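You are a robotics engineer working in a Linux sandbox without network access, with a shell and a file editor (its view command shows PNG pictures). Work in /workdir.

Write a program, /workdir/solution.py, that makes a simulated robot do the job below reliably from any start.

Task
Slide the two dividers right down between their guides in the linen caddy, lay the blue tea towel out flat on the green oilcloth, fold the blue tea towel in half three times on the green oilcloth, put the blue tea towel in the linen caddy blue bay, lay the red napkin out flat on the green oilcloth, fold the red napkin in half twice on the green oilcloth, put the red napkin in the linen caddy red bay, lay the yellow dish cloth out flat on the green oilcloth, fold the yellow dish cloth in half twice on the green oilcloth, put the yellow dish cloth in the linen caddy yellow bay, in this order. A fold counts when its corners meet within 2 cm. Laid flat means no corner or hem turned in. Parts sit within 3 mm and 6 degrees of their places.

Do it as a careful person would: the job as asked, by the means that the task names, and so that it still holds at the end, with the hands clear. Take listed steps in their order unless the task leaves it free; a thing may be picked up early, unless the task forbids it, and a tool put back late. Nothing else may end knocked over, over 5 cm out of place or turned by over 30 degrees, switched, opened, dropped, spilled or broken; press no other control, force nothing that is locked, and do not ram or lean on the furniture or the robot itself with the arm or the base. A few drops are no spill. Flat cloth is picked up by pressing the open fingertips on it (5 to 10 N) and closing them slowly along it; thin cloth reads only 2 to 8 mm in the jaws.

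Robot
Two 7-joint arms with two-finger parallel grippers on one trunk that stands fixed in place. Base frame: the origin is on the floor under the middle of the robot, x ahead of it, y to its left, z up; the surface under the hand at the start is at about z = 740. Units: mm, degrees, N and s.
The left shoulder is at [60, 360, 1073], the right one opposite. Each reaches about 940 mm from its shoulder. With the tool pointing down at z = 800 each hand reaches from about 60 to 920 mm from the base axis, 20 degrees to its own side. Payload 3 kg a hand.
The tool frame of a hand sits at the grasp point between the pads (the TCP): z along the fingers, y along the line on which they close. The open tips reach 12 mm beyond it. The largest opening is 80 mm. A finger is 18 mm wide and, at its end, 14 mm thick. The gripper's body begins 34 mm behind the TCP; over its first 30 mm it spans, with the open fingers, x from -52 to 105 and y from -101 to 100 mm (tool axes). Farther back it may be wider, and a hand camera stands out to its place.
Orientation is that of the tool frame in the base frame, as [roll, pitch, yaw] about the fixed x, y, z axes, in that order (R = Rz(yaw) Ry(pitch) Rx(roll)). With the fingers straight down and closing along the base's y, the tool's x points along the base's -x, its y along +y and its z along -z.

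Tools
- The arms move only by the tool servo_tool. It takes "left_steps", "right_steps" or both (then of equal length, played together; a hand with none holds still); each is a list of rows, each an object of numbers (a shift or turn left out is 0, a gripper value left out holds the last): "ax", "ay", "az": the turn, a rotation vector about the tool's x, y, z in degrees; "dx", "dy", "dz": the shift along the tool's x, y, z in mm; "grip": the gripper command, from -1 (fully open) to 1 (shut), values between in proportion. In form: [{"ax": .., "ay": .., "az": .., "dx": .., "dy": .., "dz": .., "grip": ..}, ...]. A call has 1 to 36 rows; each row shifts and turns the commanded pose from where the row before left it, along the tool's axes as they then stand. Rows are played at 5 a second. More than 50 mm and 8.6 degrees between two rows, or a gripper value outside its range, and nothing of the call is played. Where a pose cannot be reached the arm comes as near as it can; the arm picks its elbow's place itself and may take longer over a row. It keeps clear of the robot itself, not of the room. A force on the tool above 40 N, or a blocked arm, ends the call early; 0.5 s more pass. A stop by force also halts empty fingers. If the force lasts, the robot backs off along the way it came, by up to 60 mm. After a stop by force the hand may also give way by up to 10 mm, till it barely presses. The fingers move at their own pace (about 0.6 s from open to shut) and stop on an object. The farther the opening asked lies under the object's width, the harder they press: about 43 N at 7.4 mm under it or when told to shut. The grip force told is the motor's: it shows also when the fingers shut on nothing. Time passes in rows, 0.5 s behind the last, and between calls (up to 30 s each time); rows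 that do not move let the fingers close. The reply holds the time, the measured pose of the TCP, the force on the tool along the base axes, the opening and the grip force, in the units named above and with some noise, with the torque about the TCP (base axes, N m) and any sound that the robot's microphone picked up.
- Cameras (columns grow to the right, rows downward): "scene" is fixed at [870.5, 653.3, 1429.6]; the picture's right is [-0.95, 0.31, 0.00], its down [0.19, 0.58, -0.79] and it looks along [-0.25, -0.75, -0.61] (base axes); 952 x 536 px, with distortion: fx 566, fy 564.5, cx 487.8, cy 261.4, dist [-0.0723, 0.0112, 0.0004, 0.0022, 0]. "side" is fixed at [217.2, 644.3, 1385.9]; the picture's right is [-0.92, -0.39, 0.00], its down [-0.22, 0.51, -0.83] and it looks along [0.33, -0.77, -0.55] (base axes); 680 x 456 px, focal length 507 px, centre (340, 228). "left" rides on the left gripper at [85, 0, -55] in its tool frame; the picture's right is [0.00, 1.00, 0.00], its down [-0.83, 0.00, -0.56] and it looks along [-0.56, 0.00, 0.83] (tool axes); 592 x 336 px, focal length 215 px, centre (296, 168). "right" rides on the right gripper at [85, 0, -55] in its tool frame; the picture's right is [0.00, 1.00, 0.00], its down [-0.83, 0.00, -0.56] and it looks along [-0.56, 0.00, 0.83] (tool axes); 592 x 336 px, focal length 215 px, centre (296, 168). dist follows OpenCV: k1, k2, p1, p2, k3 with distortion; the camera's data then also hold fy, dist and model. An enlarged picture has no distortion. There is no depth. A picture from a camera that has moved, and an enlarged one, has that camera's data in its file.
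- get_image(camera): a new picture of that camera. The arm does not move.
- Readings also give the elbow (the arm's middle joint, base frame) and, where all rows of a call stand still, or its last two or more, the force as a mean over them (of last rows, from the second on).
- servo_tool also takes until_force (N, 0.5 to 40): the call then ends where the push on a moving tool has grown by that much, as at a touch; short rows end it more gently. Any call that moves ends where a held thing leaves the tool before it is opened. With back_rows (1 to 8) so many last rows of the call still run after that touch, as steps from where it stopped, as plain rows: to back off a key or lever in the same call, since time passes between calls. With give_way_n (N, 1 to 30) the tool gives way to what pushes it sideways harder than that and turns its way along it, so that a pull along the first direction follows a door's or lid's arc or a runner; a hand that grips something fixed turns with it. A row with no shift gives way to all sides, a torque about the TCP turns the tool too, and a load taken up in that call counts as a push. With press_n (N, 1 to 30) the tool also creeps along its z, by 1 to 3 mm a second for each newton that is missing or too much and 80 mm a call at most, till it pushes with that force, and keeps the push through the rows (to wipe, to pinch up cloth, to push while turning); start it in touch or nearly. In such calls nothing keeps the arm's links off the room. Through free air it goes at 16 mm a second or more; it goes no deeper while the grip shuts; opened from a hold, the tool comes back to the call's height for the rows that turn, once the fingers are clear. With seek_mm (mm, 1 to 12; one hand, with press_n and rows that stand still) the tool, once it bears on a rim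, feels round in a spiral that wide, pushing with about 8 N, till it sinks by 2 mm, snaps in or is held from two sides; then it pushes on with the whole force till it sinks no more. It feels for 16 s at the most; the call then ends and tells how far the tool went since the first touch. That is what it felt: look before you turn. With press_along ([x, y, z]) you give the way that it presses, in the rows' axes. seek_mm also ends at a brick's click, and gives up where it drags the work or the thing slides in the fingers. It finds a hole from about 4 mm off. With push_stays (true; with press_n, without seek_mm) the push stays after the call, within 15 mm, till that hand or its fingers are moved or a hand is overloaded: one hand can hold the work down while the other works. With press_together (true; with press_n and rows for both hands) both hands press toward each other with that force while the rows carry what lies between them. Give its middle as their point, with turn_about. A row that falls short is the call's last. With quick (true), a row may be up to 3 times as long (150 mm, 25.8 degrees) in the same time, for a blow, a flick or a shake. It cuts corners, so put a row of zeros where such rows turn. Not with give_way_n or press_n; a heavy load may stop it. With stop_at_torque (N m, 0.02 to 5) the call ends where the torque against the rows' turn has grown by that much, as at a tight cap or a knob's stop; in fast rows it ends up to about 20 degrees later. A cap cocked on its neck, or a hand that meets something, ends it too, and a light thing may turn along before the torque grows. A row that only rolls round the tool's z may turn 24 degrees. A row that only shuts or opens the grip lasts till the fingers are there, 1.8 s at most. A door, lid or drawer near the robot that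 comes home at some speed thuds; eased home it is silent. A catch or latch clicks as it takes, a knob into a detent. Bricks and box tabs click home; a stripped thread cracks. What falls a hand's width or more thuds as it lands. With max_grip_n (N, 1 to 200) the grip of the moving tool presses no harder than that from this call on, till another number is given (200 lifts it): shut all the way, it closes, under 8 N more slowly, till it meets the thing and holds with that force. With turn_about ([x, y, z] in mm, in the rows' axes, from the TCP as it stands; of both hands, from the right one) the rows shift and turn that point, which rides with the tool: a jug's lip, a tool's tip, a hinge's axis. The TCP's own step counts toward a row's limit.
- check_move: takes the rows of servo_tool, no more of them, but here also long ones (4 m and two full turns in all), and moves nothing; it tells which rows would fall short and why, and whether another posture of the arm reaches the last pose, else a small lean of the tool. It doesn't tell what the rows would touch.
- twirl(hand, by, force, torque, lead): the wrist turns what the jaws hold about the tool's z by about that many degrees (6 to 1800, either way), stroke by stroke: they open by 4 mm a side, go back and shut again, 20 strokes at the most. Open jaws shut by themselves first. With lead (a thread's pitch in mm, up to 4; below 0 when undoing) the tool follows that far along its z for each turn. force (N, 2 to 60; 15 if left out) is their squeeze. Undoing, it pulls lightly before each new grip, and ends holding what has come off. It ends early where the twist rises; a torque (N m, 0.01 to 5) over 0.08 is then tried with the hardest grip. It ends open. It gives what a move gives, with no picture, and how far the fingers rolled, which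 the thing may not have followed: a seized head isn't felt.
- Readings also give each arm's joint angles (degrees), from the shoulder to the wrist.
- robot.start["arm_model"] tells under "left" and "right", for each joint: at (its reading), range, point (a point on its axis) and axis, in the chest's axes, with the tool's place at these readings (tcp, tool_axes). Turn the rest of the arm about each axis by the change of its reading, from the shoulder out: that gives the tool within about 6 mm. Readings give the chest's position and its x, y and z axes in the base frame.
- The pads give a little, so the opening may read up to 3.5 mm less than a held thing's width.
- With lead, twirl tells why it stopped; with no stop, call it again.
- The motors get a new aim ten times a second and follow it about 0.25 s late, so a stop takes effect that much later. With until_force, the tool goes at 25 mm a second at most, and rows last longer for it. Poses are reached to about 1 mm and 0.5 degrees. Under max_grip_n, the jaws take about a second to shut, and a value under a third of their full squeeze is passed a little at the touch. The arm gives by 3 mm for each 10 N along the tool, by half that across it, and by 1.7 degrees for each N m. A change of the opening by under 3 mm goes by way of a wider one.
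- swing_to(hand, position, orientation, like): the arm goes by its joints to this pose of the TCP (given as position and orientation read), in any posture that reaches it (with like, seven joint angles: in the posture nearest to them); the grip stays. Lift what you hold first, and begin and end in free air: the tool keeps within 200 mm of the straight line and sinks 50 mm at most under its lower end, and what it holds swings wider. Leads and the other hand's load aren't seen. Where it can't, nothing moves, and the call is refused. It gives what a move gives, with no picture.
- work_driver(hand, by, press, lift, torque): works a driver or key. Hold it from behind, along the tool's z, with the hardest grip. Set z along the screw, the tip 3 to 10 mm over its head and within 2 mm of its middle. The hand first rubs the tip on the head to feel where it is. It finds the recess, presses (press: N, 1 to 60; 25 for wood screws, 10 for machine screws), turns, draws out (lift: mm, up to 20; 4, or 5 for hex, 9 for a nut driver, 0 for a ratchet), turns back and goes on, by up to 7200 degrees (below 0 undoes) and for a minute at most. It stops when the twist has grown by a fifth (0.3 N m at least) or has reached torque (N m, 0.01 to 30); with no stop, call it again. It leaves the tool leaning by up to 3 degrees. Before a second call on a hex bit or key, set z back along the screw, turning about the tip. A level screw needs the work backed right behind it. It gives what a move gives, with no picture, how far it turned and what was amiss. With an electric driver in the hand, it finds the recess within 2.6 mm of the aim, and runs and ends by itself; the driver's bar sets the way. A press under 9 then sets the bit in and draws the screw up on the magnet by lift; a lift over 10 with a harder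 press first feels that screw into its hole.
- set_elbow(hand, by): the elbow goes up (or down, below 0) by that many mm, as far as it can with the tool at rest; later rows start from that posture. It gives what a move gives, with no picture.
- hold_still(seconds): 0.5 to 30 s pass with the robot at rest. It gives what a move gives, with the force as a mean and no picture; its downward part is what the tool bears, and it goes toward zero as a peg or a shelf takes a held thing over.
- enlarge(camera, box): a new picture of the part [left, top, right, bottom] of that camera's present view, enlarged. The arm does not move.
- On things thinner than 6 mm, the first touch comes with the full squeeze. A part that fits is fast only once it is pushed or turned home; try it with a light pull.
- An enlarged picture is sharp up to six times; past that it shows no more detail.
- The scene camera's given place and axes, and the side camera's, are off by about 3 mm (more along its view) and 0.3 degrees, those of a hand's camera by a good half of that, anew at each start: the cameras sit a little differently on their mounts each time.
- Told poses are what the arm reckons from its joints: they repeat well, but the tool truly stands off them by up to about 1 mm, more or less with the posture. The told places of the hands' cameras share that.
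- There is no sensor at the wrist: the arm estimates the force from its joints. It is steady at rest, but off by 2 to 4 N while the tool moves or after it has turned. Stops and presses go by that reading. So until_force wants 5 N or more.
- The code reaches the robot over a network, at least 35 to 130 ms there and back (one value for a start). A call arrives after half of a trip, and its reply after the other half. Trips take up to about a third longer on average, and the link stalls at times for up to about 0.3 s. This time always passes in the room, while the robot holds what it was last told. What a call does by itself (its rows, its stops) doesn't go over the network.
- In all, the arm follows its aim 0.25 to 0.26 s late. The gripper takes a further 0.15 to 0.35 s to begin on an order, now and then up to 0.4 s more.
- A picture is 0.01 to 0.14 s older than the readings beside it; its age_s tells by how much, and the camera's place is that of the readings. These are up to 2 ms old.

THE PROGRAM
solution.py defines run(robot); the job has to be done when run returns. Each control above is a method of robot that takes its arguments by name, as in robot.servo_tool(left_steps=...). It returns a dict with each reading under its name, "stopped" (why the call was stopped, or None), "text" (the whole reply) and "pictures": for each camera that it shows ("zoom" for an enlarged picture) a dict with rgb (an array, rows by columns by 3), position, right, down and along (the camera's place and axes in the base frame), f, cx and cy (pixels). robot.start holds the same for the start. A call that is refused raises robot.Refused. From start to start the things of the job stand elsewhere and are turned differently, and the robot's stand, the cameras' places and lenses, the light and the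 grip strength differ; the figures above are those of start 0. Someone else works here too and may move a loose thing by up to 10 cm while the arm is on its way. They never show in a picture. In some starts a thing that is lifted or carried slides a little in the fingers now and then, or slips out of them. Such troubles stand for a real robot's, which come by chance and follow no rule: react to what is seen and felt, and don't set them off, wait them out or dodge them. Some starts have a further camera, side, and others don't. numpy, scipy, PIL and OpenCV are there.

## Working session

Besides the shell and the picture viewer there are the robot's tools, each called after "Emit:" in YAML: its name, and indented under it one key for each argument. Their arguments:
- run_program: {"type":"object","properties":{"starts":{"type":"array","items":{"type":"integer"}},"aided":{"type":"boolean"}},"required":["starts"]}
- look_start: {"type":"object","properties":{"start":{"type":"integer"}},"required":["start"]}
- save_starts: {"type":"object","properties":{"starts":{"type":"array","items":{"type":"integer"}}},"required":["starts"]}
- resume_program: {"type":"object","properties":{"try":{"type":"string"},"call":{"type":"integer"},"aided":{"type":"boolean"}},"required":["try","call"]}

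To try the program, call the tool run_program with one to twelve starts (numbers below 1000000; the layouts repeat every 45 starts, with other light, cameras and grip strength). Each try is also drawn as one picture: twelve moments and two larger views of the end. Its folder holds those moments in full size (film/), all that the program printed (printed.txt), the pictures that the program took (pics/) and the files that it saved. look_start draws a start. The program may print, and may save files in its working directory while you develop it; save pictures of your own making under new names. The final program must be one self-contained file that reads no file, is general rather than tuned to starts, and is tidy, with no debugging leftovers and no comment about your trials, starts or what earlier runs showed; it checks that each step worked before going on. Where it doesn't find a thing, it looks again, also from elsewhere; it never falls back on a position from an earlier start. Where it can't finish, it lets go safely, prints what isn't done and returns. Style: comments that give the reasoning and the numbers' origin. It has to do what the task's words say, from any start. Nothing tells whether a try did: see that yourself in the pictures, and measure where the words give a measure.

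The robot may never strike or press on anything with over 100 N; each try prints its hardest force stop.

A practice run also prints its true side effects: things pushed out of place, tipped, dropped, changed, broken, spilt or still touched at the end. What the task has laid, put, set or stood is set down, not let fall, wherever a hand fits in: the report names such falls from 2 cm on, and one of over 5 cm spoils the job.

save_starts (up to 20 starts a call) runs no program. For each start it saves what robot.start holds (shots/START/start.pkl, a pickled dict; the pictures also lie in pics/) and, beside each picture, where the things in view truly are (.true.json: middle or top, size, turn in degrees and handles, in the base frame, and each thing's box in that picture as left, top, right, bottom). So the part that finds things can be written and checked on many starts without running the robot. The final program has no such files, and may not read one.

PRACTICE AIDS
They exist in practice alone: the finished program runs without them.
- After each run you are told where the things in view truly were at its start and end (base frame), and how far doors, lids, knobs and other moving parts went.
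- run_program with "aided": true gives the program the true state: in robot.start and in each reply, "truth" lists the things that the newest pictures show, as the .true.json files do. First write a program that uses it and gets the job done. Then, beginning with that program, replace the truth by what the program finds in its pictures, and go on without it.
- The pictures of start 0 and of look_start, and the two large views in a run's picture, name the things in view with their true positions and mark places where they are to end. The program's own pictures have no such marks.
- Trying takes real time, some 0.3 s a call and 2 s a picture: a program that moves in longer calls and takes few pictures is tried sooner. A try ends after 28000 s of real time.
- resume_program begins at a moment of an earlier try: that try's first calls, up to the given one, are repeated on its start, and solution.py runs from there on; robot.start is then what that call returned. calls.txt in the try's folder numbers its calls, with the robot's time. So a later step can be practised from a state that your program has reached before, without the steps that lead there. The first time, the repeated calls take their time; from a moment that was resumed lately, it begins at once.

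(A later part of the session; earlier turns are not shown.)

```bash
cd /workdir && cat src/65_fold.py src/80_job.py dev/e20.py dev/dbg.py
```

```text
# ---------------------------------------------------------------------------------------------
# Folding, and putting away
# ---------------------------------------------------------------------------------------------

class Folder(Pincher):
    """The first fold is made by pinching its crease and lifting till the halves hang side by side:
    so they come out even by themselves. Such a pinch loses the lower layers of a folded cloth, so
    for the later folds one end is slid over the table's edge, clamped flat and turned like a page."""

    # ----- the first fold

    def crease(self, frame, sides, jaws, bias):
        """The best way to pinch the line from the middle of one of these sides to the opposite one.
        Upright fingers slip least, so they lean only as far as the wrists need room."""
        found = []
        for side, splay in itertools.product(sides, (-12, -7, 0, 4, 7, 10, 14)):
            ends = [frame.along(k, [0.5])[0] - frame.normals[k] * 17 for k in (side, (side + 2) % 4)]
            for left, right in (ends, ends[::-1]):
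                line = wrap(heading(left - right), 90)
                span = Span((left + right) / 2 + bias * left_of(toward(line)), line, dist(left, right), splay)
                stances = each(facing(span, TOUCH), lambda stance: skimming(stance, jaws, LAYER))
                room = room_between(stances)
                if room > 5 and all(self.bench.fits(hand, stance) for hand, stance in stances.items()):
                    found.append((min(room, 12) - 0.7 * abs(splay) - 0.05 * abs(span.line - 90), span, stances))
        if not found:
            raise Trouble("the crease is out of reach")
        return max(found, key=lambda way: way[0])[1:]

    def take_up(self, stances, jaws):
        grasps = each(stances, lambda stance: Grasp(stance, jaws, 0, 0))
        dbg_draw(grasps, 'M')                                                               #DBG
        self.swoop(stances, jaws)
        self.close(grasps, jaws, 10)
        D.opt['gaps'] = [self.arms.gap(h) for h in stances]; D.opt['shut'] = own(D.last[1].name)   #DBG
        if not all(map(self.holding, stances)):
            self.undo(grasps, jaws)
            return False
        return True

    def draw_on(self, span, hanging, end):
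        """Lifts what the hands hold, lowers its hems behind the table's edge and trails it on
        till its middle lies at `end`."""
        top = TOUCH + hanging + 22
        self.arms.glide(facing(span, top), 0.8 + hanging / 200)
        D.opt.update(up=own(D.last[1].name), upgap=[self.arms.gap(h) for h in HANDS])       #DBG
        square = span._replace(line=90.0)
        legs = self.over_edge(lambda x, z, back: facing(square._replace(centre=vec(x, end[1])), z, back), top, TOUCH + 34, hanging, 18)
        brink, back = vec(self.bench.table_edge - 28, end[1]), -legs.pop(0)[0]["right"].lean[0]
        self.arms.trace(lambda share: facing(span._replace(centre=span.centre + (brink - span.centre) * share,
                                                           line=span.line + (90 - span.line) * share), top, back * share),
                        1.5 + abs(90 - span.line) / 60)
        legs.append((facing(square._replace(centre=end + (hanging / 2, 0)), TOUCH + 18, 18), 130))
        self.arms.follow(self.arms.route(legs))
        D.opt['laid'] = own(D.last[1].name)                                                 #DBG
        if not all(map(self.holding, HANDS)):
            raise Trouble("the cloth slipped out")

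    def halve(self, cloth, frame):
        """Halves the cloth's length, and leaves it with its hems on the near side."""
        jaws = 46
        sides = [k for k in (FAR, LEFT) if frame.lengths[k] > 0.85 * cloth.length]
        # When the towel's hems are turned over next, the inner one gains 14 mm on the outer.
        span, stances = self.crease(frame, sides, jaws, opt('bias', 3.0) if cloth.folds == 3 else 0.0)
        if not self.take_up(stances, jaws):
            return False
        self.draw_on(span, cloth.length / 2 - (jaws / 2 - 5), self.bench.middle - (10, 0))
        self.arms.grip(HANDS, [60])
        self.arms.move(each(self.arms.stances(), lambda stance: stance.moved(UP * 60)), speed=150)
        return True

    # ----- the later folds

    @staticmethod
    def tipped(hand, tips, pitch):
        """A hand with the middle between its finger tips here, its jaws along x and its camera outward."""
        return Stance(tips, -90 * SIDE[hand], (pitch, 0)).drawn_back(12)

    def at_brink(self, hand, y, x, z, gap=80.0):
        """A hand whose lower finger tip is x and z from the table's edge. At a steeper pitch than
        21 degrees, its body would meet the plate on which the arms stand."""
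        rise = toward(21) * gap / 2
        return self.tipped(hand, vec(self.bench.table_edge + x + rise[0], y, TABLE + z + rise[1]), 21)

    def slide(self, frame, side, shares, layers, overhang):
        """Presses both finger tips on the stack, and turns and slides it till one side stands out
        over the table's edge. All layers follow. Returns the y of each hand's hold, which is its
        share along that side, and the way from there to the opposite side."""
        normal, holds = frame.normals[side], frame.along(side, list(shares.values()))
        holds -= np.outer(np.minimum(frame.missing(holds), 8), normal)
        reach = (frame.along((side + 2) % 4, 1 - np.array(list(shares.values()))) - holds).mean(0)
        # The longer sides tell the stack's direction best.
        turn = wrap(-heading(reach * np.linalg.norm(reach) - normal * frame.lengths[side] ** 2), 30)
        offsets = dict(zip(shares, (turned(hold - frame.centre, turn) for hold in holds)))
        # Close to its own shoulder, the right arm cannot fold up far enough.
        lane = self.bench.middle[1]
        while span_of("right", self.at_brink("right", lane + offsets["right"][1], -25, -13).drawn_back(25)) < FOLDED - 10:
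            lane += 5
        goal = vec(self.bench.table_edge - overhang - np.mean([offset[0] for offset in offsets.values()]), lane)
        jaws = min(80.0, frame.lengths.min() - 42)
        yaw = wrap(heading(normal), heading(outward("right", frame.centre)) + 35 - turn / 2, 90)

        def touching(xy, angle):
            return skimming(eased_reach("right", Stance(at(xy, TOUCH), yaw + angle)), jaws, 0.75 * layers * LAYER)

        start = touching(frame.centre, 0)
        dbg_draw({'right': start}, 'slide')                                                 #DBG
        self.arms.follow(self.arms.route([({"right": start.moved(UP * 90), "left": self.bench.aside("left")}, 550),
                                          ({"right": start.moved(UP * 30)}, 300), ({"right": start}, 80)]), jaws)
        self.bear_down({"right": start}, jaws, 7)
        depth = UP * (self.arms.stance("right").spot[2] - start.spot[2] - GIVE * 7)
        # It turns where its corners sweep clear of the table's edge, the stand and the other cloths.
        pivot = self.bench.middle - (30, 5) if abs(turn) > 30 else frame.centre
        steps = np.linspace(0, 1, 2 + int(max(abs(turn) / 13, dist(pivot, frame.centre) / 25)))[1:]
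        track = [touching(frame.centre + (pivot - frame.centre) * step, turn * step) for step in eased(steps)]
        track += [touching(pivot + (goal - pivot) * step, turn) for step in eased(np.linspace(0, 1, 4 + int(dist(goal, pivot) / 30))[1:])]
        self.arms.follow({"right": [stance.moved(depth) for stance in track + track[-1:]]}, jaws)
        D.opt.update(slid=own(D.last[1].name), edge=self.bench.table_edge, hold=[goal + o for o in offsets.values()], reach=reach, over=overhang)   #DBG
        return each(offsets, lambda offset: lane + offset[1]), turned(reach, turn)

    def clamp(self, holds, layers, overhang):
        """The lower finger goes down beside the table's edge and lifts the overhanging hems on its
        pad; then the upper one comes down on them. Nothing buckles, so no layer shifts."""
        def lower_tips(x, z, gap=80.0):
            return {hand: self.at_brink(hand, y, x, z, gap) for hand, y in holds.items()}

        high = 6 + layers
        entry = lower_tips(-overhang - 6, -13)
        self.arms.follow(self.arms.route([
            ({"right": self.arms.stance("right").moved(UP * 45)}, 200),
            ({hand: eased_reach(hand, stance.drawn_back(60)) for hand, stance in entry.items()}, 400),
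            (each(entry, lambda stance: stance.drawn_back(25)), 120), (entry, 100),
            (lower_tips(9 - overhang, -13), 40), (lower_tips(-5, 1), 40), (lower_tips(0, high), 40)]), 80)
        for h in holds: prof(self.bench, h)                                                 #DBG
        gaps = [66, 54, 42, 30, 20, 10, 0, 0, 0]
        self.arms.follow({hand: [lower_tips(0, high, gap + 8)[hand] for gap in gaps] for hand in holds}, gaps)
        D.opt['gaps'] = [self.arms.gap(h) for h in holds]; D.opt['shut'] = own(D.last[1].name); [prof(self.bench, h) for h in holds]   #DBG
        if all(self.arms.gap(hand) > LEAST[layers] for hand in holds):
            return True
        self.arms.grip(holds, [60])
        self.arms.move(each(self.arms.stances(holds), lambda stance: stance.moved(vec(-15, 0, 45))), speed=150)
        return False

    def turn_page(self, frame, side, layers, overhang):
        """Carries one side over to the other, on a way flatter than a circle so that the lower half
        stays down. Corners farther than 110 mm from a hold flop over, and loose ones much sooner;
        so one hand holds close to those, and a wide side takes both hands."""
        width = frame.lengths[side]
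        shares = {"left": 32 / width, "right": 1 - 32 / width} if width > 200 else {"right": 1 - opt('inset', *INSET) / width}
        holds, reach = self.slide(frame, side, shares, layers, overhang)
        if not self.clamp(holds, layers, overhang):
            return False
        start = self.arms.stance("right").carry([0, 0, 12]) * (1, 0, 1)
        end = at(reach + (self.bench.table_edge - overhang - opt('short', *SHORT[layers if len(holds) == 1 else 0]), 0), TABLE + 14 + 2 * layers * LAYER)

        def turning(share):
            tips = start + (end - start) * (1 - math.cos(math.pi * share)) / 2 + UP * 0.35 * dist(start, end) * math.sin(math.pi * share)
            pitch = np.interp(share, (0, 0.6, 1), (21, 15, -12))
            return {hand: eased_reach(hand, self.tipped(hand, tips + (0, y, 0), pitch)) for hand, y in holds.items()}

        self.arms.trace(turning, 2.6)
        D.opt['laid'] = own(D.last[1].name); prof(self.bench)                               #DBG
        if not all(map(self.holding, holds)):
            raise Trouble("the cloth slipped out")
        # The finger on the far side gives way, and the other sweeps the end down.
        sweep = ((6, 1), (14, 3), (22, 4), (26, 4), (40, 2), (54, 2), (58, 30), (58, 60))
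        self.arms.follow(each(self.arms.stances(holds), lambda held: [held.moved(vec(x, 0, z)) for x, z in sweep]),
                         [14, 30, 44, 50, 50, 50, 50, 50])
        D.opt['turned'] = own(D.last[1].name)                                               #DBG
        return True

    def bring_in(self, cloth):
        """Slides a stack that stands out over the table's edge back to where all of it is seen."""
        sight = self.bench.look(cloth)
        if sight and sight.ring[:, 0].min() < self.bench.table_edge + 5:
            start = skimming(eased_reach("right", Stance(at(sight.grid.xy[sight.mask].mean(0), TOUCH))), 60, LAYER)
            self.arms.move({"right": start.moved(UP * 90), "left": self.bench.aside("left")}, {"right": start.moved(UP * 35)}, gap=60)
            self.arms.feel("right", start, 6)
            self.arms.glide({"right": self.arms.stance("right").moved(vec(70, 0, -1.5))}, 1.0)
            sight = self.bench.look(cloth)
        if sight is None:
            raise Trouble(f"the {cloth.name} was lost from sight")
        return sight

    def fold(self, cloth, sight, first=0):
        """Makes all folds, and returns the sight of the bundle. The last fold is across the others,
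        so that all layers end in single hems on the bundle's far side, with the corners on the right."""
        for count, side in enumerate({2: (None, LEFT), 3: (None, NEAR, RIGHT)}[cloth.folds]):
            if count < first: continue                                                      #DBG
            area = sight.area
            size = {2: ((1, 2), (2, 2)), 3: ((1, 2), (1, 4), (2, 4))}[cloth.folds][count]
            for miss in range(3):
                frame = Frame(sight.ring)
                D.frame = frame; before = own(cloth.name)                                   #DBG
                done = self.turn_page(frame, side, 2 ** count, opt('over', *OVERHANG) + 3 * miss) if count else self.halve(cloth, frame)
                o = dict(D.opt)                                                             #DBG
                sight, side = self.bring_in(cloth), NEAR
                dbg_fold(self.bench, cloth, sight, frame, 2 ** count, o, before, area)      #DBG
                if done:
                    break
            frame = Frame(sight.ring)
            excess = frame.lengths - np.tile(vec(cloth.width, cloth.length) / size, 2)
            say('excess', excess, frame.missing(frame.corners))                             #DBG
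            if not 0.4 < sight.area / area < 0.64 or (excess > ((16, 9, 16, 9) if count == 0 else 24)).any():
                dbg_draw({}, 'bad')                                                         #DBG
                raise Trouble(f"a fold of the {cloth.name} came out uneven")
        return sight

    # ----- putting away

    def lay_in(self, cloth, length, aside):
        """Sets the hanging bundle's crease down at one end of its bay, and lays the rest back from
        there. The hand holds it so far `aside` from its middle. The towel only fits crosswise."""
        bay, _, room = self.bench.bays[cloth.colour]
        yaw, way, first = (90, vec(1, 0), room / 2 - 4) if cloth.width / 2 < room else (0, vec(0, 1), PAINT_HALF)
        first = min(first, length / 2 + 12)
        # Past 32 mm to the right of the caddy's middle, the hand's body would come near the wall.
        last, low = max(first - length + 36, -32 if yaw == 0 else -first), FLOOR + 24 + 2 ** cloth.folds
        high, top = self.bench.HIGH_EDGE + length + 10, FLOOR + length - 12

        def placed(along, z):
            return {"right": eased_reach("right", Stance(at(bay + way * along + turned(vec(0, aside), yaw - 90), z + 12), yaw))}

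        self.arms.glide({"right": eased_reach("right", Stance(at(self.arms.stance("right").xy + (95, 0), high + 12), 90))}, 1.6)
        sideshot(self.bench, 'right', length); D.opt['up'] = own(cloth.name); D.opt['upgap'] = self.arms.gap('right')   #DBG
        # The hanging bundle is 35 to 45 mm thick; it goes to the bay's end only below the rim.
        for along, z, seconds in ((first - 15, high, 2.0), (first - 15, top + 32, 0.6), (first, top + 8, 0.6)):
            self.arms.glide(placed(along, z), seconds)
        self.arms.trace(lambda share: placed(first + (last - first) * math.sin(share * math.pi / 2), low + (top - low)
                                             * math.cos(share * math.pi / 2) * (1 - 0.3 * math.sin(share * math.pi))), 1.8)
        D.opt['laid'] = own(cloth.name); prof(self.bench)                                   #DBG
        if not self.holding("right"):
            raise Trouble("the cloth slipped out")
        self.arms.follow({"right": [placed(last, low + rise)["right"] for rise in (0, 0, 0, 0, 15, 40, 70)]}, 44)

    def stow(self, cloth, sight):
        """Takes the bundle by its hems, which keeps its corners together, and lays it in its bay."""
        layers, side = 2 ** cloth.folds, FAR
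        for miss in range(3):
            frame, overhang = Frame(sight.ring), opt('over', *OVERHANG) + 3 * miss
            D.frame = frame; before = own(cloth.name)                                       #DBG
            width, inset = frame.lengths[side], opt('inset', *INSET_STOW)
            holds, reach = self.slide(frame, side, {"right": inset / width}, layers, overhang)
            if self.clamp(holds, layers, overhang):
                self.lay_in(cloth, reach[0], width / 2 - inset)
                astray = self.bench.astray_in_caddy(cloth)[1].sum()
                dbg_stow(self.bench, cloth, self.bench.bays[cloth.colour].centre, before, astray)   #DBG
                if astray > 1500:
                    raise Trouble(f"the {cloth.name} hangs out of its bay")
                return
            rec('miss', name=cloth.colour, opt=D.opt, before=before)                        #DBG
            sight, side = self.bring_in(cloth), NEAR
        raise Trouble(f"the {cloth.name} could not be taken by all its layers")

OVERHANG = (19,22); LEAST={2:2.2,4:3.2,8:4.6}; SHORT = {0:(32,), 2: (36,), 4: (40,)}; INSET=(42,); INSET_STOW=(36,46)


# ---------------------------------------------------------------------------------------------
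# The job
# ---------------------------------------------------------------------------------------------

def put_away(bench, cloth, attempts=8):
    """Lays one cloth flat, folds it and stows it; whatever spoils a fold starts it over."""
    spreader, folder = Spreader(bench), Folder(bench)
    for _ in range(attempts):
        sight = spreader.lay_flat(cloth, ROUNDS)
        rec('flat', name=cloth.colour)                                                      #DBG
        folded = False
        try:
            folder.fold(cloth, sight)
            bench.find_bays([cloth.colour])
            folded = True
            return folder.stow(cloth, folder.bring_in(cloth))
        except Trouble as trouble:
            say('REDO', trouble); rec('redo', name=cloth.colour, why=str(trouble), opt=D.opt)   #DBG
            folder.let_go(cloth)
            if folded:
                spreader.rescue(cloth)
    raise Trouble(f"the {cloth.name} could not be folded neatly")
def stash(b,sp,cloth):
    a=b.arms; b.withdraw(); s=b.see(cloth)
    if s is None: return
    c=s.grid.xy[s.mask].mean(0); a.move({'left':b.aside('left')}); s=Stance(at(c,760)); g={'right':Grasp(s,80,0,0)}; sp.approach(g,80); sp.close(g,80,8)
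    q=b.bays[cloth.colour][0]; E=lambda z:{'right':eased_reach('right',Stance(at(q,z)))}; a.move({'right':s.level(1080)},E(1080),E(850)); a.grip(['right'],[80])
def main(robot):
    b=Bench(robot); sp=Spreader(b); D.truth=robot.start.get('truth'); b.find_oilcloth(); say('oil',b.middle,b.half,b.white)
    b.arms.move({'left':b.aside('left')}); b.find_bays(); Fitter(b).fit_both(); say('DONE dividers')
    for cloth in CLOTHS:
        try:
            if D.t>TMAX: break
            put_away(b,cloth,ATT)
        except Exception as e:
            say('GIVEUP',e if isinstance(e,Trouble) else traceback.format_exc()); rec('giveup',name=cloth.colour,why=str(e),opt=D.opt)
            try: sp.let_go(cloth); stash(b,sp,cloth)
            except Trouble as e: say('STASH',e); sp.let_go(cloth)
    b.withdraw()
TMAX=950; D.cut=1100; ROUNDS=24; ATT=3
def run(robot):
    try: main(robot)
    except Cut: say('CUT')
    except Exception: say(traceback.format_exc())
import os, re, time, json, pickle, traceback
np.set_printoptions(precision=1,suppress=True,linewidth=200)
class Cut(BaseException): pass
class D:
    cut=1e9
    truth=None; t0=time.time(); k=0; t=0; n=0; log=None; opt={}; last=None; frame=None
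    start=int((re.findall(r'start(\d+)',os.getcwd()) or [0])[-1]); rng=np.random.default_rng([start,int((re.findall(r'runs/(\d+)',os.getcwd()) or [0])[-1])])
def say(*a):
    if D.log is None: D.log=open('log.txt','w',buffering=1)
    print(f'[{D.n} t={D.t:.0f} r={time.time()-D.t0:.0f}]',*a,file=D.log)
def rec(kind,**k):
    with open('rec.jsonl','a') as f: f.write(json.dumps(dict(kind=kind,call=D.n,t=D.t,pic=D.k,**k),default=lambda x:np.asarray(x).tolist())+'\n')
def opt(key,*values):
    D.opt[key]=values[D.rng.integers(len(values))]; return D.opt[key]
def dbg_call(arms,tool,reply):
    D.n+=1; D.t=reply.get('time_s',D.t)
    if 'truth' in reply: D.truth=reply['truth']
    if D.t>D.cut: raise Cut()
    s=reply.get('stopped')
    if tool=='servo_tool': print(D.n,round(D.t,1),*[reply[h+k] for h in HANDS for k in ('_finger_gap','_grasp_force')],(s or '')[:70],file=open('grip.txt','a'))
    if s and 'as much as' not in s: say('STOP',tool,re.sub(r'stopped in |; the comm.*|\(the readings.*','',s)[:110],*[np.round(reply.get(h+k)).astype(int).tolist() for h in HANDS for k in ('_position','_joint angles')])
    if tool=='servo_tool':
        for k,v in reply.items():
            if 'short' in k or 'sound' in k or 'heard' in k: say('NOTE',k,str(v)[:160])
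def thing(name):
    t=[t for t in D.truth or [] if t['name']==name]; return t[0] if t else None
def own(name):
    t=thing(name); return np.zeros((0,3)) if t is None else np.array(t['own_corners'])
def tell(name):
    t=thing(name)
    return '' if t is None else f"own {[[int(x) for x in c] for c in t['own_corners']]} open {t['lies_open']} top {t['top_z']}".replace(', ',',')
def snap(tag,rgb):
    D.k+=1; cv2.imwrite(f'v{D.k:03d}_{tag}.jpg',np.ascontiguousarray(rgb[:,:,::-1]),[cv2.IMWRITE_JPEG_QUALITY,90])
def dbg_sight(bench,cloth,sight,plans):
    D.last=(bench,cloth,sight,plans,thing(cloth.name)); D.frame=None; share=sight.area/cloth.length/cloth.width
    say('look',D.k+1,f'{share:.2f}',tell(cloth.name)); rec('look',name=cloth.colour,share=share,truth=thing(cloth.name),opt=D.opt); D.opt={}
def dbg_frame(frame,flaws):
    D.frame=frame; rec('frame',lengths=frame.lengths,corners=frame.corners,missing=frame.missing(frame.corners),dents=[frame.dent(k)[0] for k in range(4)],skew=frame.skew,flaws=len(flaws))
def dbg_draw(grasps,text,strokes=()):
    bench,cloth,s,plans,truth=D.last; g=s.grid; im=plans[0].copy(); px=lambda q:tuple(int(x) for x in g.cells(q[:2])[::-1]); D.opt['act']=text; say('act',text,D.opt.get('stands',''),np.round(D.frame.missing(D.frame.corners)) if D.frame else '')
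    cv2.polylines(im,[np.int32([px(q) for q in s.ring])],True,(255,255,0),1)
    if D.frame is not None: cv2.polylines(im,[np.int32([px(q) for q in D.frame.corners])],True,(255,255,255),1)
    else:
        for v in s.vertices: cv2.putText(im,f'{v.angle:.0f}',px(v.xy-inward(v)*16+vec(5,-10)),0,0.6,(255,255,255) if squareness(v)<0.5 else (0,255,0),1+(squareness(v)>0.5))
    for c in truth['own_corners'] if truth else []: cv2.circle(im,px(c),5,(0,255,255) if c[2]<747 else (255,128,0),-1)
    for h,p in grasps.items():
        p=getattr(p,'stance',p); d=left_of(toward(p.yaw)); cv2.line(im,px(p.xy-d*20),px(p.xy+d*20),(255,0,255) if h=='left' else (255,0,0),4)
    for f in strokes: cv2.arrowedLine(im,px(f[-2]),px(f[-1]),(0,255,0),2)
    cv2.putText(im,f'{s.area/cloth.length/cloth.width:.2f} {text}',(150,26),0,0.9,(255,255,255),2); snap('look',im)
    pickle.dump(dict(plans=[cv2.imencode('.jpg',p,[1,95])[1] for p in plans],ring=s.ring,origin=g.origin,truth=truth,O=bench.middle,name=cloth.name),open(f'look{D.k:03d}.pkl','wb'))
def closeup(b,sight,tag):
    lo,hi=sight.ring.min(0)-15,sight.ring.max(0)+15
    for h in HANDS: snap(tag,b.zoom(h,[[x,y,745] for x in (lo[0],hi[0]) for y in (lo[1],hi[1])]).rgb)
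def tipshot(b,hands):
    for h in hands: snap('t',b.arms.call('enlarge',camera=h,box=[146,120,446,290])['pictures']['zoom']['rgb'])
def errs(c): return [round(x) for x in sorted(dist(c[i,:2],c[j,:2]) for i,j in itertools.combinations(range(4),2))] if len(c) else []
def sideshot(b,hand,hanging):
    p=b.arms.stance(hand).spot; snap('s',b.zoom(OTHER[hand],[p+(x,y,z) for x in (-70,70) for y in (-70,70) for z in (0,-hanging-30)]).rgb)
def dbg_fold(b,cloth,sight,F,layers,o,before,a0):
    G=Frame(sight.ring); D.frame=G; closeup(b,sight,'f'); c=own(cloth.name)
    rec('fold',name=cloth.colour,layers=layers,opt=o,before=before,after=c,errs=errs(c),l0=F.lengths,l1=G.lengths,c0=F.corners,c1=G.corners,ratio=sight.area/a0,missing=G.missing(G.corners),top=thing(cloth.name)['top_z'])
    say('fold',layers,errs(c),round(sight.area/a0,2))
def dbg_stow(b,cloth,bay,before,astray):
    o=dict(D.opt); c=own(cloth.name)
    rec('stow',name=cloth.colour,opt=o,before=before,after=c,errs0=errs(before),errs=errs(c),bay=bay,truth=thing(cloth.name),astray=astray); say('stow',errs(before),errs(c),astray)
def dbg_turned(b,F):
    p=F.along(RIGHT,[0.5])[0]; snap('u',b.zoom('left',[[p[0]+x,p[1]+y,755] for x in (-100,100) for y in (-30,150)]).rgb); D.opt['preswept']=own(D.last[1].name); D.opt['pretop']=thing(D.last[1].name)['top_z']
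def prof(b,h='right'): snap('t',b.arms.call('enlarge',camera=h,box=[116,90,476,295])['pictures']['zoom']['rgb'])
def dividers(): return [t for t in D.truth or [] if t['name']=='divider']
def dbg_stray(pictures,evidence,pose,score,area):
    ims=[]
    for p,e in zip(pictures,evidence):
        im=p.rgb.copy(); m=p.silhouette(block(pose[:3],(93,23,3),*pose[3:])); im[m&~(cv2.erode(m.astype(np.uint8),disc(1))>0)]=(0,255,0); ims.append(np.vstack([im,np.dstack([np.uint8(127+127*e)]*3)]))
    snap('y',np.hstack(ims)); t=min(dividers(),key=lambda t:dist(t['centre'],pose[:3]),default=None)
    say('stray',D.k,pose,f'{score:.0f}/{area:.0f}={score/max(area,1):.2f}',t and (np.round(t['centre']),t.get('size'),t.get('turn_deg',t.get('turn'))))
    pickle.dump(dict(p=[(p.__dict__) for p in pictures],e=evidence),open(f'stray{D.k:03d}.pkl','wb'))
D.drops=0
def dbg_drop(f,legs,view):
    if D.drops<=0 or getattr(D,'dropped',None)==len(f.filled): return
    if not legs or D.rng.random()<0.55:
        D.drops-=1; D.dropped=len(f.filled); tr=f.arms.route(legs+[({'right':view},200)])['right']; k=D.rng.integers(3 if legs else 0,len(tr)); say('DROP at',tr[k].spot)
        f.arms.play({'right':tr[:k+2]},[0]*k+[22]*len(tr[k:k+2])); raise Trouble('dropped on purpose')
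D.shots=0
```

```bash
cd /workdir && for d in runs/068_start*; do echo "== $d $(grep -m1 oil $d/log.txt | cut -c1-60)"; grep -h "STOP\|TROUBLE\|SHORT\|STASH\|GIVEUP\|REDO\|LETGO\|WITHDRAW" $d/log.txt | cut -c1-200 | head -24; done 2>&1 | head -150
```

```text
== runs/068_start103 [6 t=4 r=6] oil [570.2 -36.5] [199.5 234.8] {'left': array([
[195 t=302 r=638] TROUBLE the cloth slipped out
[232 t=359 r=760] STOP servo_tool row 3 (left hand): the held thing left the tool [595, 84, 782] [14, 37, 12, 114, -15, 31, -29] [580, -111, 780] [19, 34, 6, 120, -7, 27, -41]
[232 t=359 r=760] TROUBLE stopped in row 3 (left hand): the held thing left the tool; the commanded pose is now the measured one
[369 t=570 r=1161] REDO a fold of the blue tea towel came out uneven
[499 t=771 r=1619] REDO a fold of the blue tea towel came out uneven
[654 t=1010 r=2095] REDO a fold of the blue tea towel came out uneven
[655 t=1012 r=2095] GIVEUP the blue tea towel could not be folded neatly
== runs/068_start108 [3 t=2 r=3] oil [523. -91.] [199.5 234. ] {'left': array([-0
[144 t=216 r=405] STOP servo_tool row 3 (right hand): the force on the tool passed its limit at 40 N  [654, 62, 757] [15, 48, 13, 97, -16, 37, -97] [413, -214, 753] [19, 21, 1, 156, -9, 3, -18]
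[152 t=230 r=443] STOP servo_tool row 2 (left hand): the force on the tool passed its limit at 40 N  [618, 95, 755] [18, 42, 7, 109, -9, 30, -62] [618, -296, 754] [5, 36, 2, 120, -28, 29, -56]
[161 t=241 r=461] STOP servo_tool row 3 (right hand): the force on the tool passed its limit at 40 N  [460, 111, 754] [26, 27, 4, 140, -9, 13, -59] [410, -264, 755] [13, 19, -1, 154, -42, 13, -29]
[162 t=242 r=463] STOP servo_tool row 1 (right hand): the force on the tool passed its limit at 40 N  [460, 111, 754] [26, 27, 4, 140, -9, 13, -59] [410, -264, 756] [13, 19, -1, 154, -42, 13, -30]
[261 t=394 r=703] STOP servo_tool row 2 (left hand): the force on the tool passed its limit at 40 N  [433, 89, 754] [21, 27, 11, 141, -22, 13, -37] [439, -294, 756] [9, 21, -3, 151, -44, 12, -40]
[309 t=460 r=812] GIVEUP the blue tea towel could not be laid flat
[379 t=573 r=1049] STOP servo_tool row 2 (left hand): the force on the tool passed its limit at 40 N  [418, 27, 755] [26, 30, 13, 136, -25, 16, -49] [416, -227, 757] [18, 20, 1, 151, -43, 18, -50]
[388 t=585 r=1069] STOP servo_tool row 2 (right hand): the force on the tool passed its limit at 40 N  [591, -88, 754] [24, 54, 19, 88, -23, 42, -94] [401, -208, 754] [18, 20, 3, 157, -13, 3, 1]
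[390 t=587 r=1074] STOP servo_tool row 2 (right hand): the force on the tool passed its limit at 40 N  [591, -89, 754] [24, 54, 19, 88, -23, 42, -94] [402, -207, 755] [18, 20, 3, 157, -13, 3, 1]
[542 t=815 r=1572] SHORT {'right': (array([ 579.8, -281. , 1106.2]), 0.0, array([-23.,   0.]), array([ 287.5, -216.3,  788.4]), [-15.9, 5.8, 39.1, 173.9, -22.4, 6.2, -64.4]), 'left': (array([ 579.8,  
[542 t=815 r=1572] WITHDRAW an arm fell short
[543 t=816 r=1573] SHORT {'right': (array([ 579.8, -281. , 1106.2]), 0.0, array([-23.,   0.]), array([ 288.1, -217.7,  792.4]), [-30.5, 5.1, 54.2, 173.8, -20.2, 9.1, -65.9]), 'left': (array([ 579.8,  
[543 t=816 r=1573] WITHDRAW an arm fell short
== runs/068_start109 [6 t=3 r=5] oil [469.8 -92.8] [198.8 234. ] {'left': array([
[81 t=102 r=151] STOP servo_tool row 2 (right hand): the force on the tool passed its limit at 40 N  [402, 25, 757] [30, 28, 11, 138, -20, 15, -64] [474, -222, 754] [6, 25, 8, 146, -21, 11, -95]
[91 t=120 r=214] STOP servo_tool row 2 (right hand): the force on the tool passed its limit at 40 N  [355, 42, 757] [32, 24, 10, 146, -24, 10, -45] [353, -245, 756] [4, 17, 10, 159, -64, 16, -33]
[100 t=132 r=235] STOP servo_tool row 2 (right hand): the force on the tool passed its limit at 40 N  [492, -90, 754] [32, 43, 14, 108, -19, 31, -65] [367, -291, 757] [0, 17, 12, 157, -56, 26, -11]
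[101 t=133 r=238] STOP servo_tool row 1 (right hand): the force on the tool passed its limit at 40 N  [492, -91, 754] [32, 43, 14, 108, -19, 31, -65] [367, -290, 756] [0, 17, 12, 157, -56, 26, -11]
[105 t=139 r=252] STOP servo_tool row 2 (right hand): the force on the tool passed its limit at 40 N  [473, -78, 754] [32, 41, 14, 113, -20, 29, -63] [361, -290, 756] [1, 16, 11, 158, -56, 26, -10]
[106 t=140 r=255] STOP servo_tool row 1 (right hand): the force on the tool passed its limit at 40 N  [473, -78, 754] [32, 41, 14, 113, -20, 29, -63] [361, -289, 757] [0, 16, 12, 158, -56, 26, -10]
[123 t=168 r=319] STOP servo_tool row 1 (right hand): the force on the tool passed its limit at 40 N  [368, 64, 755] [32, 24, 8, 148, -19, 9, -34] [363, -213, 754] [22, 18, -1, 163, -20, -1, -48]
[282 t=421 r=771] STOP servo_tool row 2 (right hand): the force on the tool passed its limit at 40 N  [365, 71, 754] [39, 23, 3, 149, -10, 8, -40] [360, -315, 757] [24, 16, -16, 160, -63, 17, -18]
[283 t=422 r=774] STOP servo_tool row 1 (right hand): the force on the tool passed its limit at 40 N  [365, 71, 754] [39, 23, 3, 149, -10, 8, -40] [361, -314, 757] [24, 16, -16, 160, -63, 17, -18]
[296 t=444 r=817] GIVEUP the blue tea towel could not be laid flat
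[319 t=484 r=863] STOP servo_tool row 2 (left hand): the force on the tool passed its limit at 40 N  [331, 202, 754] [30, 18, -4, 167, -18, -4, 43] [496, -412, 1136] [27, -7, -31, 114, -5, 96, -3]
[320 t=485 r=866] STOP servo_tool row 1 (left hand): the force on the tool passed its limit at 40 N  [331, 202, 755] [30, 17, -4, 167, -18, -4, 43] [496, -412, 1136] [27, -7, -31, 114, -5, 96, -3]
[385 t=591 r=1131] STOP servo_tool row 2 (right hand): the force on the tool passed its limit at 40 N  [366, 31, 755] [36, 26, 8, 144, -18, 11, -49] [365, -232, 756] [43, 18, -20, 160, -31, 9, -31]
[387 t=592 r=1136] STOP servo_tool row 1 (right hand): the force on the tool passed its limit at 40 N  [365, 30, 755] [36, 26, 7, 144, -19, 11, -48] [365, -231, 755] [43, 18, -20, 160, -31, 9, -31]
[483 t=736 r=1404] STOP servo_tool row 2 (right hand): the force on the tool passed its limit at 40 N  [358, 25, 755] [36, 26, 9, 144, -20, 12, -26] [366, -239, 755] [50, 19, -25, 163, -12, 5, -52]
[484 t=737 r=1407] STOP servo_tool row 1 (right hand): the force on the tool passed its limit at 40 N  [358, 25, 754] [36, 26, 8, 144, -20, 11, -25] [366, -237, 756] [49, 18, -24, 163, -12, 5, -53]
[530 t=806 r=1555] GIVEUP the red napkin could not be laid flat
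[657 t=1007 r=1998] STOP servo_tool row 5 (left hand): the held thing left the tool [490, 17, 1040] [32, 2, 6, 120, -1, 57, -34] [490, -218, 1040] [45, -15, -25, 138, -11, 58, -43]
[657 t=1007 r=1998] TROUBLE the cloth slipped out
[664 t=1019 r=2029] STOP servo_tool row 2 (right hand): the force on the tool passed its limit at 40 N  [496, 288, 1135] [14, -6, -6, 113, 3, 95, 8] [400, 13, 756] [67, 31, -16, 133, 25, 18, -168]
[683 t=1050 r=2090] STOP servo_tool row 2 (right hand): the force on the tool passed its limit at 40 N  [379, 0, 756] [37, 28, 9, 138, -16, 14, -28] [378, -203, 755] [50, 21, -12, 156, 53, 5, -123]
== runs/068_start117 [6 t=4 r=5] oil [ 522.2 -141.5] [200.2 234.8] {'left': array
[86 t=123 r=230] STOP servo_tool row 3 (right hand): the held thing left the tool [543, -12, 1154] [22, 9, 17, 95, -3, 76, -49] [542, -287, 1156] [1, -12, 11, 119, -10, 75, -77]
[86 t=123 r=230] TROUBLE the cloth slipped out
[121 t=180 r=352] STOP servo_tool row 1 (right hand): the force on the tool passed its limit at 40 N  [619, -37, 755] [14, 54, 25, 91, -30, 42, -109] [352, -124, 754] [27, 21, 5, 156, -31, 4, 44]
[139 t=209 r=404] STOP servo_tool row 2 (right hand): the force on the tool passed its limit at 40 N  [390, 24, 755] [35, 27, 8, 140, -14, 14, -32] [396, -304, 756] [10, 18, -6, 157, -56, 10, -32]
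[141 t=213 r=413] STOP servo_tool row 9 (right hand): the force on the tool passed its limit at 40 N  [406, 23, 755] [34, 28, 8, 138, -15, 15, -33] [411, -303, 755] [8, 19, -4, 155, -53, 10, -35]
[160 t=240 r=463] STOP servo_tool row 2 (right hand): the force on the tool passed its limit at 40 N  [397, 15, 755] [35, 28, 8, 138, -14, 15, -37] [386, -319, 756] [6, 17, -5, 158, -59, 10, -28]
[162 t=243 r=468] STOP servo_tool row 6 (right hand): the force on the tool passed its limit at 40 N  [405, 14, 755] [34, 29, 8, 136, -14, 16, -38] [393, -320, 755] [5, 18, -5, 158, -58, 9, -29]
[196 t=298 r=558] STOP servo_tool row 2 (right hand): the force on the tool passed its limit at 40 N  [402, -6, 755] [42, 29, 4, 135, -6, 16, -38] [405, -336, 756] [5, 18, -6, 156, -56, 10, -36]
[304 t=467 r=814] GIVEUP the blue tea towel could not be laid flat
[326 t=491 r=839] STOP servo_tool row 1 (left hand): the force on the tool passed its limit at 40 N  [362, 211, 755] [22, 18, 2, 164, -7, -2, -25] [549, -463, 1136] [-2, 4, -9, 101, -4, 97, -10]
[396 t=597 r=1088] STOP servo_tool row 2 (right hand): the force on the tool passed its limit at 40 N  [410, -51, 754] [39, 34, 9, 127, -13, 20, -26] [426, -240, 755] [16, 21, 1, 155, -4, 4, -74]
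[462 t=697 r=1294] STOP servo_tool row 2 (right hand): the force on the tool passed its limit at 40 N  [385, -50, 754] [46, 32, 4, 130, -8, 18, -30] [392, -285, 755] [10, 18, -3, 157, -57, 11, -28]
[509 t=764 r=1476] STOP servo_tool row 2 (right hand): the force on the tool passed its limit at 40 N  [361, -50, 754] [39, 31, 12, 132, -20, 18, -16] [375, -267, 755] [17, 18, -1, 165, -2, -2, -76]
[510 t=765 r=1479] STOP servo_tool row 1 (right hand): the force on the tool passed its limit at 40 N  [361, -50, 754] [39, 31, 12, 132, -20, 18, -16] [376, -267, 756] [17, 18, -1, 165, -2, -2, -76]
[525 t=791 r=1542] GIVEUP the red napkin could not be laid flat
[593 t=906 r=1785] STOP servo_tool row 2 (right hand): the force on the tool passed its limit at 40 N  [549, 238, 1136] [11, 5, 2, 100, 4, 97, 12] [451, -35, 755] [31, 30, 7, 133, -12, 18, -142]
[704 t=1083 r=2214] TROUBLE the pinch missed
== runs/068_start119 [3 t=1 r=2] oil [522.2 -46. ] [197.2 231. ] {'left': array([
[107 t=158 r=283] STOP servo_tool row 2 (right hand): the force on the tool passed its limit at 40 N  [649, -166, 754] [32, 77, 23, 43, -26, 63, -132] [317, -158, 755] [32, 18, -3, 162, -42, -1, 71]
[108 t=159 r=286] STOP servo_tool row 1 (right hand): the force on the tool passed its limit at 40 N  [649, -166, 754] [32, 77, 23, 43, -26, 63, -132] [317, -158, 754] [32, 19, -4, 162, -42, -1, 71]
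[186 t=284 r=528] REDO a fold of the blue tea towel came out uneven
[229 t=353 r=680] STOP servo_tool row 5 (left hand): the held thing left the tool [543, 56, 1210] [18, 1, 14, 96, 0, 82, -47] [541, -162, 1211] [13, -7, 10, 105, -2, 83, -72]
[229 t=353 r=680] TROUBLE the cloth slipped out
[236 t=367 r=713] STOP servo_tool row 2 (right hand): the force on the tool passed its limit at 40 N  [549, 333, 1138] [3, 3, 0, 102, 1, 98, 3] [450, 59, 755] [36, 37, 10, 120, -14, 25, -140]
[254 t=399 r=782] STOP servo_tool row 2 (right hand): the force on the tool passed its limit at 40 N  [407, 82, 755] [24, 26, 10, 144, -24, 11, -54] [407, -189, 758] [26, 20, -2, 150, -35, 17, -51]
[290 t=459 r=927] STOP servo_tool row 2 (right hand): the force on the tool passed its limit at 40 N  [613, 91, 754] [14, 42, 11, 110, -16, 30, -34] [615, -198, 757] [13, 38, 5, 115, -26, 34, -31]
[314 t=496 r=1010] STOP servo_tool row 2 (right hand): the force on the tool passed its limit at 40 N  [378, 70, 754] [33, 24, 6, 147, -16, 10, -38] [373, -195, 756] [22, 19, 1, 155, -42, 14, -23]
[316 t=498 r=1016] STOP servo_tool row 4 (right hand): the force on the tool passed its limit at 40 N  [380, 70, 755] [32, 24, 7, 147, -15, 10, -38] [376, -196, 755] [22, 19, 2, 155, -42, 14, -24]
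[359 t=573 r=1213] STOP servo_tool row 2 (right hand): the force on the tool passed its limit at 40 N  [406, 77, 755] [25, 26, 10, 144, -21, 11, -36] [407, -187, 757] [13, 21, 10, 149, -45, 21, -23]
[428 t=687 r=1500] STOP servo_tool row 2 (right hand): the force on the tool passed its limit at 40 N  [408, 84, 756] [17, 26, 15, 144, -31, 13, -73] [407, -194, 758] [11, 21, 12, 149, -47, 21, -68]
[506 t=811 r=1733] GIVEUP the blue tea towel could not be laid flat
[529 t=847 r=1778] STOP servo_tool row 3 (left hand): the force on the tool passed its limit at 40 N  [368, 261, 754] [18, 18, 4, 165, 18, -3, -45] [549, -366, 1136] [2, 3, -3, 103, 0, 98, -1]
[604 t=979 r=2089] STOP servo_tool row 2 (left hand): the force on the tool passed its limit at 40 N  [615, 58, 757] [16, 43, 12, 107, -15, 31, -32] [614, -166, 756] [2, 41, 18, 112, -36, 37, -64]
[623 t=1011 r=2178] STOP servo_tool row 2 (left hand): the force on the tool passed its limit at 40 N  [608, 80, 756] [15, 42, 12, 110, -15, 30, -39] [609, -189, 756] [5, 39, 13, 114, -35, 37, -24]
[636 t=1034 r=2227] STOP servo_tool row 6 (right hand): the held thing left the tool [542, 76, 1088] [9, 2, 22, 114, 0, 65, -70] [542, -183, 1088] [16, -6, 6, 122, -4, 65, -47]
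[636 t=1034 r=2227] TROUBLE the cloth slipped out
== runs/068_start90 [6 t=3 r=4] oil [572.5 -90.5] [200.2 233.2] {'left': array([
[103 t=140 r=245] TROUBLE the cloth slipped out
[160 t=232 r=449] TROUBLE the pinch missed
[166 t=241 r=463] STOP servo_tool row 2 (right hand): the force on the tool passed its limit at 40 N  [709, -11, 756] [13, 65, 24, 69, -28, 52, -128] [412, -104, 754] [23, 25, 9, 146, -20, 10, -19]
[175 t=256 r=505] STOP servo_tool row 2 (left hand): the force on the tool passed its limit at 40 N  [456, 51, 758] [20, 30, 14, 133, -24, 18, -40] [454, -247, 758] [11, 22, 3, 146, -42, 19, -80]
[261 t=393 r=799] STOP servo_tool row 2 (left hand): the force on the tool passed its limit at 40 N  [468, 97, 754] [15, 29, 14, 136, -25, 16, -40] [466, -293, 757] [-1, 23, 8, 146, -49, 20, -16]
[294 t=450 r=911] STOP servo_tool row 2 (left hand): the force on the tool passed its limit at 40 N  [658, 100, 755] [24, 45, -1, 101, 1, 33, -28] [657, -300, 758] [1, 40, 6, 111, -28, 34, -15]
[426 t=659 r=1291] REDO a fold of the blue tea towel came out uneven
[481 t=746 r=1531] STOP servo_tool row 2 (left hand): the force on the tool passed its limit at 40 N  [685, 16, 756] [8, 59, 27, 82, -32, 47, -106] [462, -107, 754] [26, 27, 4, 139, -8, 14, 8]
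[508 t=790 r=1647] STOP servo_tool row 2 (right hand): the force on the tool passed its limit at 40 N  [668, -6, 755] [19, 55, 15, 84, -18, 43, -30] [668, -190, 755] [8, 43, 8, 106, -10, 31, -80]
[516 t=801 r=1664] STOP servo_tool row 2 (right hand): the force on the tool passed its limit at 40 N  [461, 72, 756] [15, 30, 17, 135, -28, 18, -95] [462, -184, 754] [18, 24, 4, 146, -9, 10, -104]
[525 t=815 r=1701] STOP servo_tool row 2 (right hand): the force on the tool passed its limit at 40 N  [456, 20, 755] [21, 33, 17, 130, -27, 20, -50] [457, -215, 756] [17, 23, 0, 146, -33, 16, -60]
[654 t=1019 r=2053] REDO a fold of the blue tea towel came out uneven
== runs/068_start91 [3 t=2 r=3] oil [521.5 -40. ] [199.5 234. ] {'left': array([
[91 t=130 r=236] STOP servo_tool row 2 (right hand): the force on the tool passed its limit at 40 N  [548, 340, 1136] [-1, 3, 3, 103, 0, 98, 2] [454, 66, 757] [42, 37, 5, 118, -8, 25, 23]
[138 t=208 r=398] STOP servo_tool row 2 (left hand): the force on the tool passed its limit at 40 N  [606, 154, 755] [15, 38, 5, 117, -7, 25, -20] [604, -248, 758] [9, 35, 3, 120, -27, 30, -11]
[162 t=246 r=465] STOP servo_tool row 2 (right hand): the force on the tool passed its limit at 40 N  [686, -154, 755] [31, 76, 20, 47, -32, 54, -127] [356, -162, 754] [27, 20, 1, 159, -25, 1, 53]
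[254 t=394 r=739] REDO a fold of the blue tea towel came out uneven
[305 t=476 r=924] STOP servo_tool row 2 (right hand): the force on the tool passed its limit at 44 N  [418, 145, 756] [30, 23, 0, 150, 0, 7, -59] [416, -242, 758] [18, 19, -2, 152, -44, 16, -31]
[329 t=516 r=1011] STOP servo_tool row 2 (right hand): the force on the tool passed its limit at 40 N  [442, 45, 754] [38, 29, 1, 136, -2, 15, -43] [440, -136, 754] [19, 25, 8, 145, -19, 11, -58]
[438 t=698 r=1363] REDO a fold of the blue tea towel came out uneven
[518 t=836 r=1714] STOP servo_tool row 2 (left hand): the force on the tool passed its limit at 40 N  [407, 71, 756] [18, 27, 16, 142, -32, 13, -47] [403, -168, 756] [16, 22, 9, 149, -40, 17, -36]
[543 t=879 r=1797] STOP servo_tool row 2 (right hand): the force on the tool passed its limit at 40 N  [471, 83, 755] [22, 30, 10, 135, -17, 17, -50] [436, -266, 756] [14, 21, 1, 147, -46, 27, -25]
[595 t=959 r=1931] STOP servo_tool row 1 (left hand): the force on the tool passed its limit at 40 N  [411, 152, 754] [27, 22, 2, 151, -8, 6, -54] [406, -232, 755] [15, 20, 1, 153, -45, 14, -30]
== runs/068_start93 [6 t=4 r=5] oil [570.2 -87.5] [201.8 237. ] {'left': array([
[70 t=85 r=121] STOP servo_tool row 1 (right hand): the held thing left the tool [597, 293, 1136] [2, 12, 4, 90, 2, 100, 7] [587, -73, 778] [20, 37, 9, 114, -11, 30, 1]
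[70 t=85 r=121] TROUBLE stopped in row 1 (right hand): the held thing left the tool; the commanded pose is now the measured one
[251 t=362 r=572] GIVEUP the blue tea towel could not be laid flat
[529 t=777 r=1431] STOP servo_tool row 2 (right hand): the force on the tool passed its limit at 40 N  [640, 48, 756] [25, 46, 4, 99, -4, 35, -14] [640, -239, 756] [0, 40, 13, 111, -35, 37, -51]
== runs/068_start94 [6 t=4 r=5] oil [ 520. -140.] [201.  234.8] {'left': array([
[96 t=143 r=254] STOP servo_tool row 2 (left hand): the force on the tool passed its limit at 40 N  [401, -72, 755] [28, 37, 21, 123, -31, 24, -4] [400, -227, 754] [18, 20, 1, 158, -12, 2, -80]
[174 t=258 r=428] STOP servo_tool row 2 (right hand): the force on the tool passed its limit at 40 N  [636, -138, 754] [32, 66, 15, 63, -17, 53, -131] [378, -142, 756] [24, 21, 5, 154, -22, 5, 50]
[221 t=335 r=593] REDO a fold of the blue tea towel came out uneven
[265 t=411 r=789] TROUBLE the cloth slipped out
[314 t=495 r=976] STOP servo_tool row 2 (right hand): the force on the tool passed its limit at 40 N  [647, -33, 754] [28, 54, 6, 85, -8, 42, -29] [321, -276, 755] [8, 14, 10, 168, 15, 8, 9]
[315 t=497 r=980] STOP servo_tool row 1 (right hand): the force on the tool passed its limit at 40 N  [647, -33, 754] [28, 54, 6, 85, -8, 42, -29] [321, -276, 755] [7, 14, 12, 168, 16, 7, 8]
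[364 t=581 r=1163] STOP servo_tool row 2 (right hand): the force on the tool passed its limit at 40 N  [423, 34, 754] [33, 29, 7, 137, -12, 15, -40] [426, -326, 756] [12, 20, -10, 154, -44, 10, -43]
[390 t=623 r=1246] STOP servo_tool row 3 (right hand): the held thing left the tool [539, 49, 1034] [18, 6, 15, 117, -2, 57, -54] [539, -347, 1034] [1, -8, 4, 134, -13, 56, -78]
[390 t=623 r=1246] TROUBLE the cloth slipped out
[432 t=696 r=1443] STOP servo_tool row 2 (left hand): the force on the tool passed its limit at 40 N  [402, 4, 757] [43, 28, 2, 136, -3, 16, -21] [400, -302, 757] [3, 18, 2, 155, -61, 14, -54]
[449 t=725 r=1521] STOP servo_tool row 2 (right hand): the force on the tool passed its limit at 40 N  [402, 8, 757] [40, 28, 4, 136, -8, 15, -53] [401, -304, 756] [7, 18, -2, 156, -58, 13, -51]
[460 t=742 r=1561] SHORT {'left': (array([ 396.3, -291.3, 1128.8]), -54.7, array([ 0.2, -0.2]), array([ 397.5, -291.6, 1096.9]), [56.5, 36.5, 9.8, 62.4, -6.0, 81.3, 10.6])}
[460 t=742 r=1561] TROUBLE an arm fell short
[463 t=746 r=1570] SHORT {'left': (array([ 397.8, -291.7, 1128.8]), -54.699825466853284, array([ 0.2, -0.1]), array([ 397.8, -291.7, 1096.7]), [56.5, 36.6, 9.8, 62.2, -6.0, 81.5, 10.6])}
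[463 t=746 r=1570] LETGO an arm fell short
[466 t=749 r=1578] SHORT {'left': (array([ 398. , -291.5, 1128.8]), -54.599825466853254, array([ 0.2, -0.1]), array([ 397.8, -291.6, 1096.8]), [56.4, 36.6, 9.8, 62.3, -6.0, 81.4, 10.6])}
[466 t=749 r=1578] LETGO an arm fell short
[481 t=774 r=1635] TROUBLE the arms would meet
[525 t=849 r=1812] STOP servo_tool row 7 (left hand): the held thing left the tool [541, 17, 1168] [36, 5, -1, 98, 0, 77, -10] [540, -312, 1167] [0, -13, 9, 119, -10, 76, -34]
[525 t=849 r=1812] TROUBLE the cloth slipped out
[584 t=954 r=2043] GIVEUP the blue tea towel could not be laid flat
== runs/068_start95 [6 t=4 r=5] oil [ 520.8 -139.2] [199.5 235.5] {'left': array
[124 t=183 r=334] STOP servo_tool row 2 (right hand): the force on the tool passed its limit at 40 N  [515, 22, 755] [34, 36, 2, 121, -4, 24, -69] [391, -301, 756] [3, 18, 2, 157, -47, 13, -19]
[126 t=185 r=337] STOP servo_tool row 1 (right hand): the force on the tool passed its limit at 40 N  [515, 22, 754] [34, 36, 2, 121, -4, 23, -69] [391, -302, 756] [3, 18, 2, 157, -47, 13, -19]
[148 t=222 r=406] STOP servo_tool row 1 (right hand): the force on the tool passed its limit at 40 N  [650, -137, 755] [29, 69, 20, 58, -23, 56, -129] [388, -146, 754] [19, 22, 8, 153, -28, 6, 52]
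[193 t=292 r=553] REDO a fold of the blue tea towel came out uneven
[258 t=402 r=770] STOP servo_tool row 2 (right hand): the force on the tool passed its limit at 40 N  [403, -13, 754] [44, 30, 3, 134, -5, 16, -39] [403, -283, 756] [19, 18, -9, 156, -48, 12, -33]
[266 t=413 r=789] STOP servo_tool row 2 (right hand): the force on the tool passed its limit at 40 N  [608, -14, 756] [28, 47, 6, 98, -8, 36, -91] [370, -299, 756] [17, 16, -8, 162, -23, 11, -18]
[268 t=415 r=792] STOP servo_tool row 2 (right hand): the force on the tool passed its limit at 40 N  [608, -14, 756] [28, 47, 7, 97, -8, 36, -91] [370, -298, 757] [16, 16, -7, 162, -23, 10, -18]
[348 t=541 r=984] STOP servo_tool row 5 (right hand): the force on the tool passed its limit at 40 N  [653, -168, 755] [34, 71, 15, 54, -23, 52, -128] [390, -166, 755] [20, 21, 8, 152, 2, 13, 27]
[415 t=639 r=1182] REDO a fold of the blue tea towel came out uneven
[486 t=750 r=1461] STOP servo_tool row 7 (right hand): the force on the tool passed its limit at 40 N  [442, -47, 754] [39, 35, 7, 123, -9, 22, 6] [666, -306, 754] [4, 40, 1, 113, -24, 26, -87]
[551 t=854 r=1644] STOP servo_tool row 2 (right hand): the force on the tool passed its limit at 40 N  [401, 47, 754] [33, 27, 7, 141, -15, 13, -34] [412, -326, 756] [14, 19, -13, 156, -47, 8, -43]
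[552 t=856 r=1648] STOP servo_tool row 1 (right hand): the force on the tool passed its limit at 40 N  [401, 47, 754] [33, 27, 7, 141, -15, 13, -34] [412, -326, 755] [14, 19, -13, 156, -48, 7, -43]
[596 t=928 r=1775] STOP servo_tool row 2 (left hand): the force on the tool passed its limit at 40 N  [614, 31, 754] [24, 45, 7, 103, -9, 33, -54] [615, -327, 756] [2, 35, 2, 121, -30, 28, -60]
[622 t=969 r=1828] STOP servo_tool row 5 (right hand): the force on the tool passed its limit at 40 N  [408, 50, 754] [33, 27, 6, 141, -12, 12, -39] [416, -337, 755] [-4, 19, 1, 154, -60, 12, -34]
[677 t=1065 r=1976] STOP servo_tool row 2 (right hand): the force on the tool passed its limit at 40 N  [547, 241, 1137] [20, 4, -9, 101, 5, 97, 11] [431, -342, 756] [8, 20, -8, 150, -85, 15, -30]
[692 t=1088 r=2004] GIVEUP the blue tea towel could not be laid flat
== runs/068_start97 [6 t=3 r=5] oil [ 518.5 -144.5] [200.2 234. ] {'left': array
```

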